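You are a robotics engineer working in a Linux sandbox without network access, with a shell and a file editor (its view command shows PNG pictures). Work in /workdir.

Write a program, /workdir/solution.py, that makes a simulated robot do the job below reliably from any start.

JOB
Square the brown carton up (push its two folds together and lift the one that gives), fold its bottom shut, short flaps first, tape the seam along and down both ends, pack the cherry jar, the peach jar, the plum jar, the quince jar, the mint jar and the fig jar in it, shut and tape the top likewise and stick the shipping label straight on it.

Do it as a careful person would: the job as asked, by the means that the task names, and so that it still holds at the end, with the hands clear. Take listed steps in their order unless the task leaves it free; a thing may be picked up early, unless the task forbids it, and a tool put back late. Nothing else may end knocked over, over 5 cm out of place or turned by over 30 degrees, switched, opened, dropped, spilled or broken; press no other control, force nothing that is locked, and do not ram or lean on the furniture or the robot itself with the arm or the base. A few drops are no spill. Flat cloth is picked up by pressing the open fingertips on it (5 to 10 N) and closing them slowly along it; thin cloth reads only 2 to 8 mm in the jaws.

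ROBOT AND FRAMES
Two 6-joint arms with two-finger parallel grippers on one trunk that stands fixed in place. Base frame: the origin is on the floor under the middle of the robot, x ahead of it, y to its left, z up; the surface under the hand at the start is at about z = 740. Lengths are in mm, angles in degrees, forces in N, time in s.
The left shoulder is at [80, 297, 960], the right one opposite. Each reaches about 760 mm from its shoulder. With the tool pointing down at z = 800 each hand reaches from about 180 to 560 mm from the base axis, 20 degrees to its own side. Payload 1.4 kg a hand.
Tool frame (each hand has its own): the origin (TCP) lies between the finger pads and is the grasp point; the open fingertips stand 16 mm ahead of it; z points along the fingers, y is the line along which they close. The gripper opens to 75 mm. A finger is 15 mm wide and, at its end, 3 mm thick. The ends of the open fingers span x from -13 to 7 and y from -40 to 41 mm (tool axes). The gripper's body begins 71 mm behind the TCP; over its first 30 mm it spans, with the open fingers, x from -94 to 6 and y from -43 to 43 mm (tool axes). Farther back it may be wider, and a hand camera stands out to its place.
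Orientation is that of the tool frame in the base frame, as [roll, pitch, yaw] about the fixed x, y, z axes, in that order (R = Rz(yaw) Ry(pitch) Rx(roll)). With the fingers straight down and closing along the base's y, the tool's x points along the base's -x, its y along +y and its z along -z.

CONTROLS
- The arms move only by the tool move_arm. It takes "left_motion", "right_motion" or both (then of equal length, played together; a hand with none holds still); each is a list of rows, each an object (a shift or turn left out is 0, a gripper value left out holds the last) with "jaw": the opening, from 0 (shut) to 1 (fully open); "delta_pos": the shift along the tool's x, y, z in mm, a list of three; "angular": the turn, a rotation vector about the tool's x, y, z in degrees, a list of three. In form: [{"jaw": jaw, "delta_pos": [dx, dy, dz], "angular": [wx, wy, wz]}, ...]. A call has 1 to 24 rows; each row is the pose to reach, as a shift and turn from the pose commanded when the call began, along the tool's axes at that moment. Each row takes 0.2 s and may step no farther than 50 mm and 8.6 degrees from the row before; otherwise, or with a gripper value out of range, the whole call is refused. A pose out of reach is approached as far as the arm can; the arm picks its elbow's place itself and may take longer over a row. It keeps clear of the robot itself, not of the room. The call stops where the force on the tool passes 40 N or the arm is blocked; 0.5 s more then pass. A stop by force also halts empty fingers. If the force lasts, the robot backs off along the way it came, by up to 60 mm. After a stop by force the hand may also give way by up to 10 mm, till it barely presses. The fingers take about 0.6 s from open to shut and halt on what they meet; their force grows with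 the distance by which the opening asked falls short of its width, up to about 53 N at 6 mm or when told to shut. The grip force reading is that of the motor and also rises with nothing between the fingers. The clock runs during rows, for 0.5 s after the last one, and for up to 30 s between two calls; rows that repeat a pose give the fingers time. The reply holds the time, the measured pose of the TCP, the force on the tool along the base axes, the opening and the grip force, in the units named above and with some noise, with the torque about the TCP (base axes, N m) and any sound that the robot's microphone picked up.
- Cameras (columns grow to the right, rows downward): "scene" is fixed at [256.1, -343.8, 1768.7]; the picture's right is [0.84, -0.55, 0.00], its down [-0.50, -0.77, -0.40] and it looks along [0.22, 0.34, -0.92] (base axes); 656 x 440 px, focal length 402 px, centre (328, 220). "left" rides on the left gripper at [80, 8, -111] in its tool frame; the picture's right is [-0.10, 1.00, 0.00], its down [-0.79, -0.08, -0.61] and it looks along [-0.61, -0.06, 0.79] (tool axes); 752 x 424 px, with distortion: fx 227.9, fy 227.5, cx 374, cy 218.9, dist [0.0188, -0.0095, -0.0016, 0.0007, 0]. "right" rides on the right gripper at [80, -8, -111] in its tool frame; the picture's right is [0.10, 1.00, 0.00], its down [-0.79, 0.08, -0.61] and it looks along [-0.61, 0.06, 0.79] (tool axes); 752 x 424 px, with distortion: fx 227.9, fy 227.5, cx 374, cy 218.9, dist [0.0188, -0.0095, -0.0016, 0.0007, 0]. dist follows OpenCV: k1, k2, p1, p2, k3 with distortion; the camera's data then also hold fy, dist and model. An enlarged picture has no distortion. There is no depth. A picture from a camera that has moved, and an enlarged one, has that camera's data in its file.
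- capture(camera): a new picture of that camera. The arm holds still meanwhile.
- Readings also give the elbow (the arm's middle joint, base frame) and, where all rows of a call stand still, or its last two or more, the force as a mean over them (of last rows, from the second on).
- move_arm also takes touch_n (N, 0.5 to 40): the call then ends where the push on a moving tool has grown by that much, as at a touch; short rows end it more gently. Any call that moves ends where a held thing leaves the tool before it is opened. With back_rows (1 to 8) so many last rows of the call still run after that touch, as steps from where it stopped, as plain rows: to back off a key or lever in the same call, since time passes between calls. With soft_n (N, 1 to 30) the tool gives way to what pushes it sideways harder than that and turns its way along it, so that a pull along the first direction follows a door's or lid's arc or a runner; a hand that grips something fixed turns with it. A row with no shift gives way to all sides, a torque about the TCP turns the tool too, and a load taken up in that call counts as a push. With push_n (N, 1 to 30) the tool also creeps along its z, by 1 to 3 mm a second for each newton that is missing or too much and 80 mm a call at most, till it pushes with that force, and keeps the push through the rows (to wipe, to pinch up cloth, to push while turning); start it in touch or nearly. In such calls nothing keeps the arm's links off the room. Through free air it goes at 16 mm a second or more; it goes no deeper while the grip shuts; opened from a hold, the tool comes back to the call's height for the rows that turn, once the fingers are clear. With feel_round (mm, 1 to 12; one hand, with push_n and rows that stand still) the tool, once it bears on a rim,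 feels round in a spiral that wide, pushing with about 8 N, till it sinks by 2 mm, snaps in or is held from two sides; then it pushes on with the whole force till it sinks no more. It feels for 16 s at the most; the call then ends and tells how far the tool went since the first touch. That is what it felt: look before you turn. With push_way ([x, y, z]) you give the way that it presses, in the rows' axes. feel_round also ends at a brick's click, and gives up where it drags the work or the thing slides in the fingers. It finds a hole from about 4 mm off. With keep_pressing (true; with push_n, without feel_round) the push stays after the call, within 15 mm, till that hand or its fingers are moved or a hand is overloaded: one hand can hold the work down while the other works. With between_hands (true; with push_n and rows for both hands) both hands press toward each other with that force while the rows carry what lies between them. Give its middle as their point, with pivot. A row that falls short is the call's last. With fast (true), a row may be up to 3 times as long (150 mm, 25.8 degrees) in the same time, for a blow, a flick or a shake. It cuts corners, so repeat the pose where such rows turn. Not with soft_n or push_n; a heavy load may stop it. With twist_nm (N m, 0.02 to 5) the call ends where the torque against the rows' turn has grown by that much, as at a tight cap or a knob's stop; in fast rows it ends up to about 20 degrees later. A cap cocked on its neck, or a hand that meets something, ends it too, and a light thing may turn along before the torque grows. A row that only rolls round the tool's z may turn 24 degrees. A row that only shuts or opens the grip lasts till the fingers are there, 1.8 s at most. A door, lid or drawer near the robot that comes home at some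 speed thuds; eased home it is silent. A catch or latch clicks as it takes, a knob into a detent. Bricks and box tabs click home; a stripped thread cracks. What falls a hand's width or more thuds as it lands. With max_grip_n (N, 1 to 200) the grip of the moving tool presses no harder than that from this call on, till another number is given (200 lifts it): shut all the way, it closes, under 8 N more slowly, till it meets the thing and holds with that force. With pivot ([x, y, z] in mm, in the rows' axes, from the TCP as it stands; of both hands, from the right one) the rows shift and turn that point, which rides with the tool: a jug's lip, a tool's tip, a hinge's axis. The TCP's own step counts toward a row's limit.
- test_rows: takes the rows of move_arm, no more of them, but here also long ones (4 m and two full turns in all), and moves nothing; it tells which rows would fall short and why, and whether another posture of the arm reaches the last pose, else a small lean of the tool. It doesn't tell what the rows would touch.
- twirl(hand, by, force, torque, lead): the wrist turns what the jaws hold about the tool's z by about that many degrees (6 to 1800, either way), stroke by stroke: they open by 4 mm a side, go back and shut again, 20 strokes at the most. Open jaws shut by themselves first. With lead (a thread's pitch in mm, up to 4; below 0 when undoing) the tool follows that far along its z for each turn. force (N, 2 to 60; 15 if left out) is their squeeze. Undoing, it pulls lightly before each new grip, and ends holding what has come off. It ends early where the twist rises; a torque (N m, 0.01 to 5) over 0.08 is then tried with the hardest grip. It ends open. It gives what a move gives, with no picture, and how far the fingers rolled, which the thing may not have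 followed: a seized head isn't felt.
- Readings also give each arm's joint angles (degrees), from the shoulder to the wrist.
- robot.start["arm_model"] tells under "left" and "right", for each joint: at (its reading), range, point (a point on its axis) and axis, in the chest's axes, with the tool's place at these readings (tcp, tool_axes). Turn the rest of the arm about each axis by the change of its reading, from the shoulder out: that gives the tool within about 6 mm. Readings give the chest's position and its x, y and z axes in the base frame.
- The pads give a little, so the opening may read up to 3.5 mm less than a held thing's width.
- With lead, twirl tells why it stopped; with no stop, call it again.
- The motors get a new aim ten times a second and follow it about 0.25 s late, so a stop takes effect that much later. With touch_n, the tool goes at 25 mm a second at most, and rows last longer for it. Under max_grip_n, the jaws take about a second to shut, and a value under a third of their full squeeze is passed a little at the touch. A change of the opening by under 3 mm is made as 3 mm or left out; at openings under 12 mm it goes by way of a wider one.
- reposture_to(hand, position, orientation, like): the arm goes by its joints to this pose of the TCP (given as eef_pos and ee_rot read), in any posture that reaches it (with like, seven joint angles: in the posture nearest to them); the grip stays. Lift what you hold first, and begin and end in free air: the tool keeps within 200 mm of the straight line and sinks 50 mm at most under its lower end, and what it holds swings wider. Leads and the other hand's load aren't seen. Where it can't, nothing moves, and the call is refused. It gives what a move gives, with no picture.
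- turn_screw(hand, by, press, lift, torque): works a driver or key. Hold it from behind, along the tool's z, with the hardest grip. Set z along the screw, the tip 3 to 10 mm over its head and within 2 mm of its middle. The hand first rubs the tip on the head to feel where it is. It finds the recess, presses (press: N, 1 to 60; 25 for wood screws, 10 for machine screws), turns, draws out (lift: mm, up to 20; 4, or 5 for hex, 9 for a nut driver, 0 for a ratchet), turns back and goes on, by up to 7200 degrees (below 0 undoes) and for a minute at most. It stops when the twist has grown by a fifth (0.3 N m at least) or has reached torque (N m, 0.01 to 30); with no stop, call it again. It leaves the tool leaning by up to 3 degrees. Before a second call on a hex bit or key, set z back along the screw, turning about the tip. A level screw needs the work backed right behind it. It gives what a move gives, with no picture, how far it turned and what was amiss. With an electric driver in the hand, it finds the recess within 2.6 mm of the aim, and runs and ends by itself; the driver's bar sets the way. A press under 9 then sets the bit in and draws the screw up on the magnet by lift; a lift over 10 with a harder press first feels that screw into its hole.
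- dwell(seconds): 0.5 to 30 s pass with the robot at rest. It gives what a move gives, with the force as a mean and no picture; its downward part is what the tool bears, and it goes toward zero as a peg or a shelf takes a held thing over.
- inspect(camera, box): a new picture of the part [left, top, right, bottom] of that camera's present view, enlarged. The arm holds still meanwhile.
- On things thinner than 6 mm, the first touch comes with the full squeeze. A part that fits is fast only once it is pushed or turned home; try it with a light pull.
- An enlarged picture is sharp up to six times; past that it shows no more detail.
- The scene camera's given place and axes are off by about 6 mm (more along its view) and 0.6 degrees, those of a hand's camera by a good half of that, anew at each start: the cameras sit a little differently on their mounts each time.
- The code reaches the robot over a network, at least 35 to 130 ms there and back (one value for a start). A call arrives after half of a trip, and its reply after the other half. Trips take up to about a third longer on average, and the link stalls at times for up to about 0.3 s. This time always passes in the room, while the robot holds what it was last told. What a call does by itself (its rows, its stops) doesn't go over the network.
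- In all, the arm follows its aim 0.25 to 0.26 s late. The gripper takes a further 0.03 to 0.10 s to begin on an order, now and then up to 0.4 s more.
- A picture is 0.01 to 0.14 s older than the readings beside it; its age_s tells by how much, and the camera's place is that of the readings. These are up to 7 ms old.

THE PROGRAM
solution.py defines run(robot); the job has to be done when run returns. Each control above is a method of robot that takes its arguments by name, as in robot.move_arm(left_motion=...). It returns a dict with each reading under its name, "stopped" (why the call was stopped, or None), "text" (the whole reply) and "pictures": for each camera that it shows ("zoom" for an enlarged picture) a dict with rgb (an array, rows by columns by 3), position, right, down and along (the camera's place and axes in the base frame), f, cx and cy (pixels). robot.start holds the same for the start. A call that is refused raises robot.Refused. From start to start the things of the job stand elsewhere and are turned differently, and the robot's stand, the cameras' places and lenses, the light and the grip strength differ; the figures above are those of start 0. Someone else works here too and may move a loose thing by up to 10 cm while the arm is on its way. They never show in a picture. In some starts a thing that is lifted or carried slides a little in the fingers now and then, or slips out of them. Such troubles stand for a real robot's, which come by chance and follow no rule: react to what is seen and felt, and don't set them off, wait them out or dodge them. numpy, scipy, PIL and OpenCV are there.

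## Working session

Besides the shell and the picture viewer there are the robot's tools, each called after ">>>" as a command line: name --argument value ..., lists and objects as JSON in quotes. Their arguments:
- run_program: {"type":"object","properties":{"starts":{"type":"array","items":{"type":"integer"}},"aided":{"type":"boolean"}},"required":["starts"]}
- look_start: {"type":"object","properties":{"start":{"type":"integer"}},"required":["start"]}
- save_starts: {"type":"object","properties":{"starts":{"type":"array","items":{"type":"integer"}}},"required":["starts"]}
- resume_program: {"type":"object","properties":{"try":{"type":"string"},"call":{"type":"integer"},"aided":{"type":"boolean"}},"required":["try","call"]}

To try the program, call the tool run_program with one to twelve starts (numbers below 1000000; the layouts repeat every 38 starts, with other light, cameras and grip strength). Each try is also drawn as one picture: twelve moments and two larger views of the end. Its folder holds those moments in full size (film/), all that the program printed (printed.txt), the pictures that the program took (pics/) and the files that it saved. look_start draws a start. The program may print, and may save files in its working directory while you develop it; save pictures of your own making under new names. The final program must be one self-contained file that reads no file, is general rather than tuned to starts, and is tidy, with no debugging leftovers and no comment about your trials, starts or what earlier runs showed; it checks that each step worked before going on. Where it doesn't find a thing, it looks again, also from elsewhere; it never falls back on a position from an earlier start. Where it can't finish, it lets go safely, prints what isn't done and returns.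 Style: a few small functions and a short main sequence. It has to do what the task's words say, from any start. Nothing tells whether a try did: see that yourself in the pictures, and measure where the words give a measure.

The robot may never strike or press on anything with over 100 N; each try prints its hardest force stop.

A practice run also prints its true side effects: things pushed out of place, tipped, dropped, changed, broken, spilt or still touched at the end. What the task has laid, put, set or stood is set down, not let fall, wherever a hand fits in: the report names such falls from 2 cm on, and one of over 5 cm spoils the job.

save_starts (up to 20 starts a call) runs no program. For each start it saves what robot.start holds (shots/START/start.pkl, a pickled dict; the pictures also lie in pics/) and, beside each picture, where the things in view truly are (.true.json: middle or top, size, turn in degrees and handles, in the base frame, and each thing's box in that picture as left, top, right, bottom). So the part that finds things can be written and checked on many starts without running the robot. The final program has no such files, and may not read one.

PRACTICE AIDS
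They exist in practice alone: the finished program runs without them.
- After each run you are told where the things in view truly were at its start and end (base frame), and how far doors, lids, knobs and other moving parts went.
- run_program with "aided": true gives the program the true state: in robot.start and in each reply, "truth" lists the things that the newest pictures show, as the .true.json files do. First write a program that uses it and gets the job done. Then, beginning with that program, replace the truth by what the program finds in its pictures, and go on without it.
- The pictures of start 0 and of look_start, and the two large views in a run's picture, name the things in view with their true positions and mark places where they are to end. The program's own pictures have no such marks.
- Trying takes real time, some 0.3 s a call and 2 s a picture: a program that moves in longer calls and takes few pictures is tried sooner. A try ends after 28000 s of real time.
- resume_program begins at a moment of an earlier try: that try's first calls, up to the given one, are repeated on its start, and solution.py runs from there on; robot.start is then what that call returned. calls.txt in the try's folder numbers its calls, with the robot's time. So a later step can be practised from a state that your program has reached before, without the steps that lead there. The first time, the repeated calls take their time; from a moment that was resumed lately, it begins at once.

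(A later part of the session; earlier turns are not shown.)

>>> run_program --starts '[126,127,128]'

```text
start 126: the program ran to its end; ended at 1399 s after 716 calls; force stops 0; side effects: none; picture: runs/136_start126/film.png
truly, at the start (base frame, mm): cherry jar middle [492.0, 340.0, 770.0], turned 35.0 degrees; brown carton inside top [359.0, 161.0, 818.0], turned -117.0 degrees; peach jar middle [247.0, 313.0, 770.0], turned 61.0 degrees; plum jar middle [250.0, 207.0, 770.0], turned -72.0 degrees; quince jar middle [406.0, 483.0, 770.0], turned 177.0 degrees; mint jar middle [540.0, 485.0, 770.0], turned -125.0 degrees; fig jar middle [352.0, 370.0, 770.0], turned 63.0 degrees; shipping label middle [389.0, -437.0, 815.0], turned -109.0 degrees; brown carton back wall middle [327.0, 9.0, 751.0], turned to 178.0 degrees (shut 90.0, open 0.0); brown carton back bottom flap middle [252.0, 47.0, 751.0], turned to 0.0 degrees (shut 90.0, open 0.0); brown carton back top flap middle [401.0, -29.0, 751.0], turned to 0.0 degrees (shut 90.0, open 0.0); brown carton left bottom flap middle [339.0, 210.0, 748.0], turned to 0.0 degrees (shut 90.0, open 0.0); brown carton front bottom flap middle [320.0, 181.0, 742.0], turned to 0.0 degrees (shut 90.0, open 0.0); brown carton left wall middle [410.0, 174.0, 748.0], turned to 2.0 degrees (shut 90.0, open 0.0); brown carton front top flap middle [469.0, 105.0, 742.0], turned to 0.0 degrees (shut 90.0, open 0.0); brown carton left top flap middle [482.0, 138.0, 748.0], turned to 0.0 degrees (shut 90.0, open 0.0)
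truly, at the end (base frame, mm): brown carton middle [520.0, 56.0, 787.0], turned -38.0 degrees; shipping label middle [467.0, -35.0, 835.0], turned -129.0 degrees; brown carton left top flap middle [418.0, 40.0, 829.0], turned to 89.9 degrees (shut 90.0, open 0.0); red tape gun middle [422.0, -247.0, 769.0], turned -4.0 degrees; brown carton left wall middle [387.0, 62.0, 787.0], turned to 87.4 degrees (shut 90.0, open 0.0); brown carton back top flap middle [455.0, -39.0, 833.0], turned to 90.2 degrees (shut 90.0, open 0.0); brown carton back wall middle [432.0, -69.0, 787.0], turned to 92.6 degrees (shut 90.0, open 0.0); brown carton front top flap middle [497.0, 26.0, 833.0], turned to 90.2 degrees (shut 90.0, open 0.0); label feeder middle [414.0, -445.0, 777.0], turned -109.0 degrees; brown carton right top flap middle [533.0, -53.0, 829.0], turned to 89.9 degrees (shut 90.0, open 0.0); brown carton right wall middle [565.0, -75.0, 787.0], turned to 87.4 degrees (shut 90.0, open 0.0)
truly, parts that move: brown carton back wall turns from 90 (shut) to 0 (open) degrees: 178 at the start, 45 to 178 on the way, 92.6 at the end; brown carton back bottom flap turns from 90 (shut) to 0 (open) degrees: 0 at the start, -39.7 to 90.4 on the way, 90 at the end; brown carton back top flap turns from 90 (shut) to 0 (open) degrees: 0 at the start, -6.9 to 90.3 on the way, 90.2 at the end; brown carton left bottom flap turns from 90 (shut) to 0 (open) degrees: 0 at the start, 0 to 152.2 on the way, 89.7 at the end; brown carton front bottom flap turns from 90 (shut) to 0 (open) degrees: 0 at the start, -0.1 to 90.4 on the way, 90 at the end; brown carton left wall turns from 90 (shut) to 0 (open) degrees: 2 at the start, 2 to 135 on the way, 87.4 at the end; brown carton front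 top flap turns from 90 (shut) to 0 (open) degrees: 0 at the start, -1.1 to 90.3 on the way, 90.2 at the end; brown carton left top flap turns from 90 (shut) to 0 (open) degrees: 0 at the start, -1 to 105.9 on the way, 89.9 at the end
clear_jars: stopped in row 4 (left hand): the held thing left the tool; the commanded pose is now the measured one

start 127: the program ran to its end; ended at 1499 s after 741 calls; force stops 0; side effects: none; picture: runs/136_start127/film.png
truly, at the start (base frame, mm): brown carton middle [469.0, 20.0, 742.0], turned -77.0 degrees; cherry jar middle [583.0, 237.0, 770.0], turned -92.0 degrees; brown carton inside top [431.0, 11.0, 818.0], turned -77.0 degrees; peach jar middle [681.0, 202.0, 770.0], turned 148.0 degrees; plum jar middle [411.0, 323.0, 770.0], turned 33.0 degrees; quince jar middle [386.0, 237.0, 770.0], turned 140.0 degrees; mint jar middle [497.0, 245.0, 770.0], turned -94.0 degrees; fig jar middle [403.0, 411.0, 770.0], turned -107.0 degrees; shipping label middle [608.0, -487.0, 815.0], turned -53.0 degrees; brown carton front bottom flap middle [388.0, 2.0, 742.0], turned to 0.0 degrees (shut 90.0, open 0.0); brown carton left bottom flap middle [384.0, 37.0, 748.0], turned to 0.0 degrees (shut 90.0, open 0.0); brown carton back bottom flap middle [420.0, -145.0, 751.0], turned to 0.0 degrees (shut 90.0, open 0.0); brown carton left wall middle [462.0, 54.0, 748.0], turned to 2.0 degrees (shut 90.0, open 0.0); brown carton back wall middle [502.0, -126.0, 751.0], turned to 178.0 degrees (shut 90.0, open 0.0); brown carton left top flap middle [540.0, 72.0, 748.0], turned to 0.0 degrees (shut 90.0, open 0.0); brown carton front top flap middle [551.0, 38.0, 742.0], turned to 0.0 degrees (shut 90.0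, open 0.0)
truly, at the end (base frame, mm): brown carton middle [538.0, 54.0, 787.0], turned -39.0 degrees; shipping label middle [476.0, -31.0, 835.0], turned 51.0 degrees; brown carton left top flap middle [435.0, 40.0, 829.0], turned to 89.9 degrees (shut 90.0, open 0.0); brown carton left wall middle [405.0, 63.0, 787.0], turned to 88.1 degrees (shut 90.0, open 0.0); brown carton back top flap middle [470.0, -39.0, 833.0], turned to 90.2 degrees (shut 90.0, open 0.0); brown carton back wall middle [446.0, -68.0, 787.0], turned to 91.9 degrees (shut 90.0, open 0.0); brown carton front top flap middle [514.0, 24.0, 833.0], turned to 90.2 degrees (shut 90.0, open 0.0); brown carton right top flap middle [549.0, -54.0, 829.0], turned to 89.9 degrees (shut 90.0, open 0.0); red tape gun middle [524.0, -313.0, 769.0], turned -1.0 degrees; brown carton right wall middle [579.0, -77.0, 787.0], turned to 88.1 degrees (shut 90.0, open 0.0)
truly, parts that move: brown carton front bottom flap turns from 90 (shut) to 0 (open) degrees: 0 at the start, 0 to 90.4 on the way, 90 at the end; brown carton left bottom flap turns from 90 (shut) to 0 (open) degrees: 0 at the start, 0 to 150.1 on the way, 89.7 at the end; brown carton back bottom flap turns from 90 (shut) to 0 (open) degrees: 0 at the start, -41 to 90.4 on the way, 90 at the end; brown carton left wall turns from 90 (shut) to 0 (open) degrees: 2 at the start, 2 to 135 on the way, 88.1 at the end; brown carton back wall turns from 90 (shut) to 0 (open) degrees: 178 at the start, 45 to 178 on the way, 91.9 at the end; brown carton left top flap turns from 90 (shut) to 0 (open) degrees: 0 at the start, -0.6 to 104.9 on the way, 89.9 at the end; brown carton front top flap turns from 90 (shut) to 0 (open) degrees: 0 at the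 start, -4.4 to 90.3 on the way, 90.2 at the end; brown carton right bottom flap turns from 90 (shut) to 0 (open) degrees: -0 at the start, -0.1 to 149 on the way, 89.7 at the end
pack_jars: stopped in row 5 (left hand): the held thing left the tool; the commanded pose is now the measured one

start 128: the program ran to its end; ended at 1433 s after 729 calls; force stops 0; side effects: none; picture: runs/136_start128/film.png
truly, at the start (base frame, mm): brown carton middle [332.0, 53.0, 742.0], turned -79.0 degrees; cherry jar middle [409.0, 270.0, 770.0], turned 40.0 degrees; brown carton inside top [293.0, 46.0, 818.0], turned -79.0 degrees; peach jar middle [606.0, 425.0, 770.0], turned -115.0 degrees; plum jar middle [633.0, -5.0, 770.0], turned 128.0 degrees; quince jar middle [518.0, 222.0, 770.0], turned -172.0 degrees; mint jar middle [617.0, 77.0, 770.0], turned 6.0 degrees; fig jar middle [440.0, 419.0, 770.0], turned -155.0 degrees; shipping label middle [544.0, -447.0, 815.0], turned -103.0 degrees; brown carton back bottom flap middle [277.0, -110.0, 751.0], turned to 0.0 degrees (shut 90.0, open 0.0); brown carton back wall middle [360.0, -94.0, 751.0], turned to 178.0 degrees (shut 90.0, open 0.0); brown carton front bottom flap middle [250.0, 37.0, 742.0], turned to 0.0 degrees (shut 90.0, open 0.0); brown carton left bottom flap middle [247.0, 73.0, 748.0], turned to 0.0 degrees (shut 90.0, open 0.0); brown carton left wall middle [325.0, 87.0, 748.0], turned to 2.0 degrees (shut 90.0, open 0.0); brown carton left top flap middle [404.0, 102.0, 748.0], turned to 0.0 degrees (shut 90.0, open 0.0); brown carton back top flap middle [442.0, -79.0, 751.0], turned to 0.0 degrees (shut 90.0, open 0.0)
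truly, at the end (base frame, mm): brown carton middle [525.0, 41.0, 787.0], turned -40.0 degrees; shipping label middle [457.0, -44.0, 835.0], turned -131.0 degrees; brown carton left top flap middle [421.0, 29.0, 829.0], turned to 89.9 degrees (shut 90.0, open 0.0); brown carton left wall middle [391.0, 53.0, 787.0], turned to 88.4 degrees (shut 90.0, open 0.0); brown carton back top flap middle [454.0, -50.0, 833.0], turned to 90.2 degrees (shut 90.0, open 0.0); brown carton back wall middle [429.0, -79.0, 787.0], turned to 91.6 degrees (shut 90.0, open 0.0); brown carton front top flap middle [500.0, 12.0, 833.0], turned to 90.2 degrees (shut 90.0, open 0.0); red tape gun middle [489.0, -283.0, 769.0], turned 8.0 degrees; brown carton right top flap middle [533.0, -67.0, 829.0], turned to 89.9 degrees (shut 90.0, open 0.0); brown carton right wall middle [563.0, -91.0, 787.0], turned to 88.4 degrees (shut 90.0, open 0.0)
truly, parts that move: brown carton back bottom flap turns from 90 (shut) to 0 (open) degrees: 0 at the start, -43.1 to 90.6 on the way, 90 at the end; brown carton back wall turns from 90 (shut) to 0 (open) degrees: 178 at the start, 45 to 178 on the way, 91.6 at the end; brown carton front bottom flap turns from 90 (shut) to 0 (open) degrees: 0 at the start, 0 to 90.5 on the way, 90 at the end; brown carton left bottom flap turns from 90 (shut) to 0 (open) degrees: 0 at the start, 0 to 150.5 on the way, 89.7 at the end; brown carton left wall turns from 90 (shut) to 0 (open) degrees: 2 at the start, 2 to 135 on the way, 88.4 at the end; brown carton left top flap turns from 90 (shut) to 0 (open) degrees: 0 at the start, -1 to 105.1 on the way, 89.9 at the end; brown carton back top flap turns from 90 (shut) to 0 (open) degrees: 0 at the start, -2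 to 90.3 on the way, 90.2 at the end; brown carton front top flap turns from 90 (shut) to 0 (open) degrees: 0 at the start, -8.1 to 90.3 on the way, 90.2 at the end
```

```bash
cd /workdir; python3 src/chk.py 136 126 127 128; cmp solution.py src/final_136.txt && echo same; cat src/chk.py | head -30
```

```text
126 [379, 713]
127 [384, 738]
128 [379, 730]
same
"""chk.py RUN s1 s2 ...: rest views after each taping and at the end"""
import sys,glob,cv2,numpy as np,json
run=sys.argv[1]; rows=[]
def crop(f):
    im=cv2.imread(f); b,g,r=cv2.GaussianBlur(im,(0,0),2).astype(float).transpose(2,0,1); t=r+g+b+20
    m=((r-b)/t>.05)&((r-g)/t<.2); teal=((b-r)/t>.04)&((g-r)/t>.04)
    hull=np.zeros(m.shape,np.uint8); n,l,st,c=cv2.connectedComponentsWithStats(cv2.morphologyEx(np.uint8(teal),cv2.MORPH_OPEN,np.ones((7,7))))
    cv2.fillConvexPoly(hull,cv2.convexHull(np.argwhere(l==1+st[1:,4].argmax())[:,::-1].astype(np.int32)),1)
    n,l,st,c=cv2.connectedComponentsWithStats(cv2.morphologyEx(np.uint8(m&(hull>0)),cv2.MORPH_OPEN,np.ones((9,9))))
    u,v=c[1+(st[1:,4]/(1+(np.linalg.norm(c[1:]-(374,150),axis=1)/120)**4)).argmax()] if n>1 else (374,150)
    o=cv2.getRectSubPix(im,(170,150),(u,v)); o=np.clip(o*(115/max(o.mean(),1)),0,255).astype(np.uint8)
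    o=cv2.resize(o,None,fx=1.8,fy=1.8,interpolation=cv2.INTER_CUBIC); cv2.putText(o,f.split('start')[1].replace('/pics/',' ')[:-4],(3,14),0,.5,(0,255,255),1); return o
for s in sys.argv[2:]:
    fs=sorted(glob.glob(f'/workdir/runs/{run}_start{s}/pics/*t.png'),key=lambda f:int(f.split('/')[-1].split('_')[0])); n=[int(f.split('/')[-1].split('_')[0]) for f in fs]
    ks=[k for k in range(1,len(fs)-2) if n[k]-n[k-1]>=25 and n[k]>230 and 'right' in fs[k] and 'right' in fs[k-1] and 'left' in fs[k+1]]
    last=max(k for k in range(len(fs)) if 'left' in fs[k]); print(s,[n[k] for k in ks])
    ks=(ks+ks)[:2] if len(ks)<2 else [ks[0],ks[-1]]
    rows.append(np.hstack([crop(fs[k+j]) for k in ks for j in (1,2)]+[crop(fs[last]),crop(fs[last+1])]))
cv2.imwrite('/workdir/pics/a.png',np.vstack(rows))
```

View /workdir/pics/a.png

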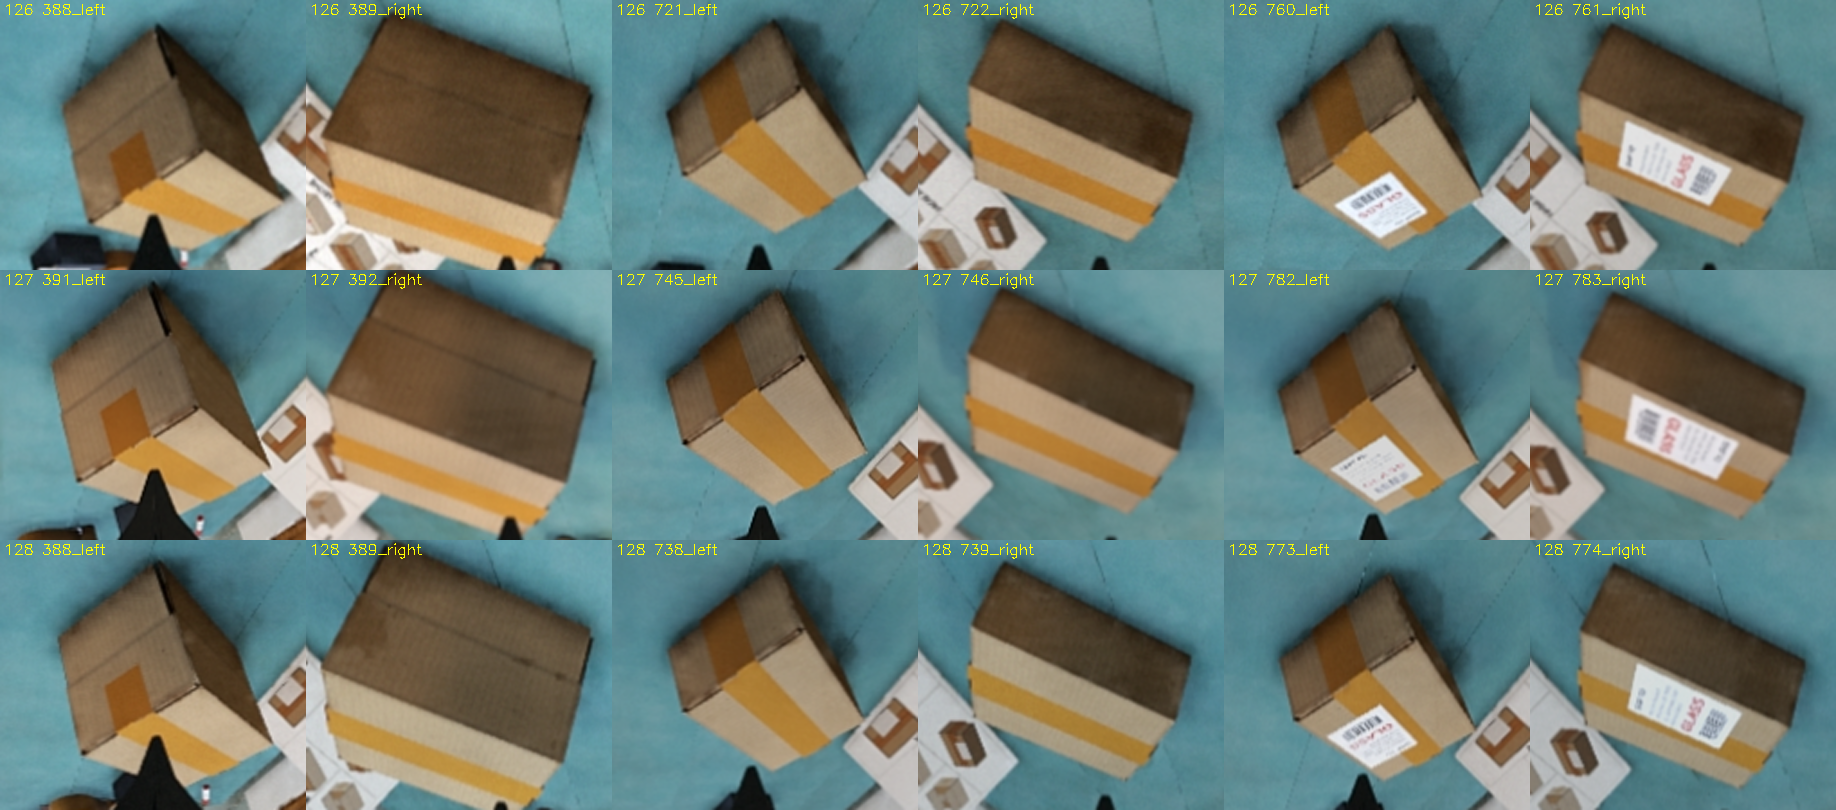

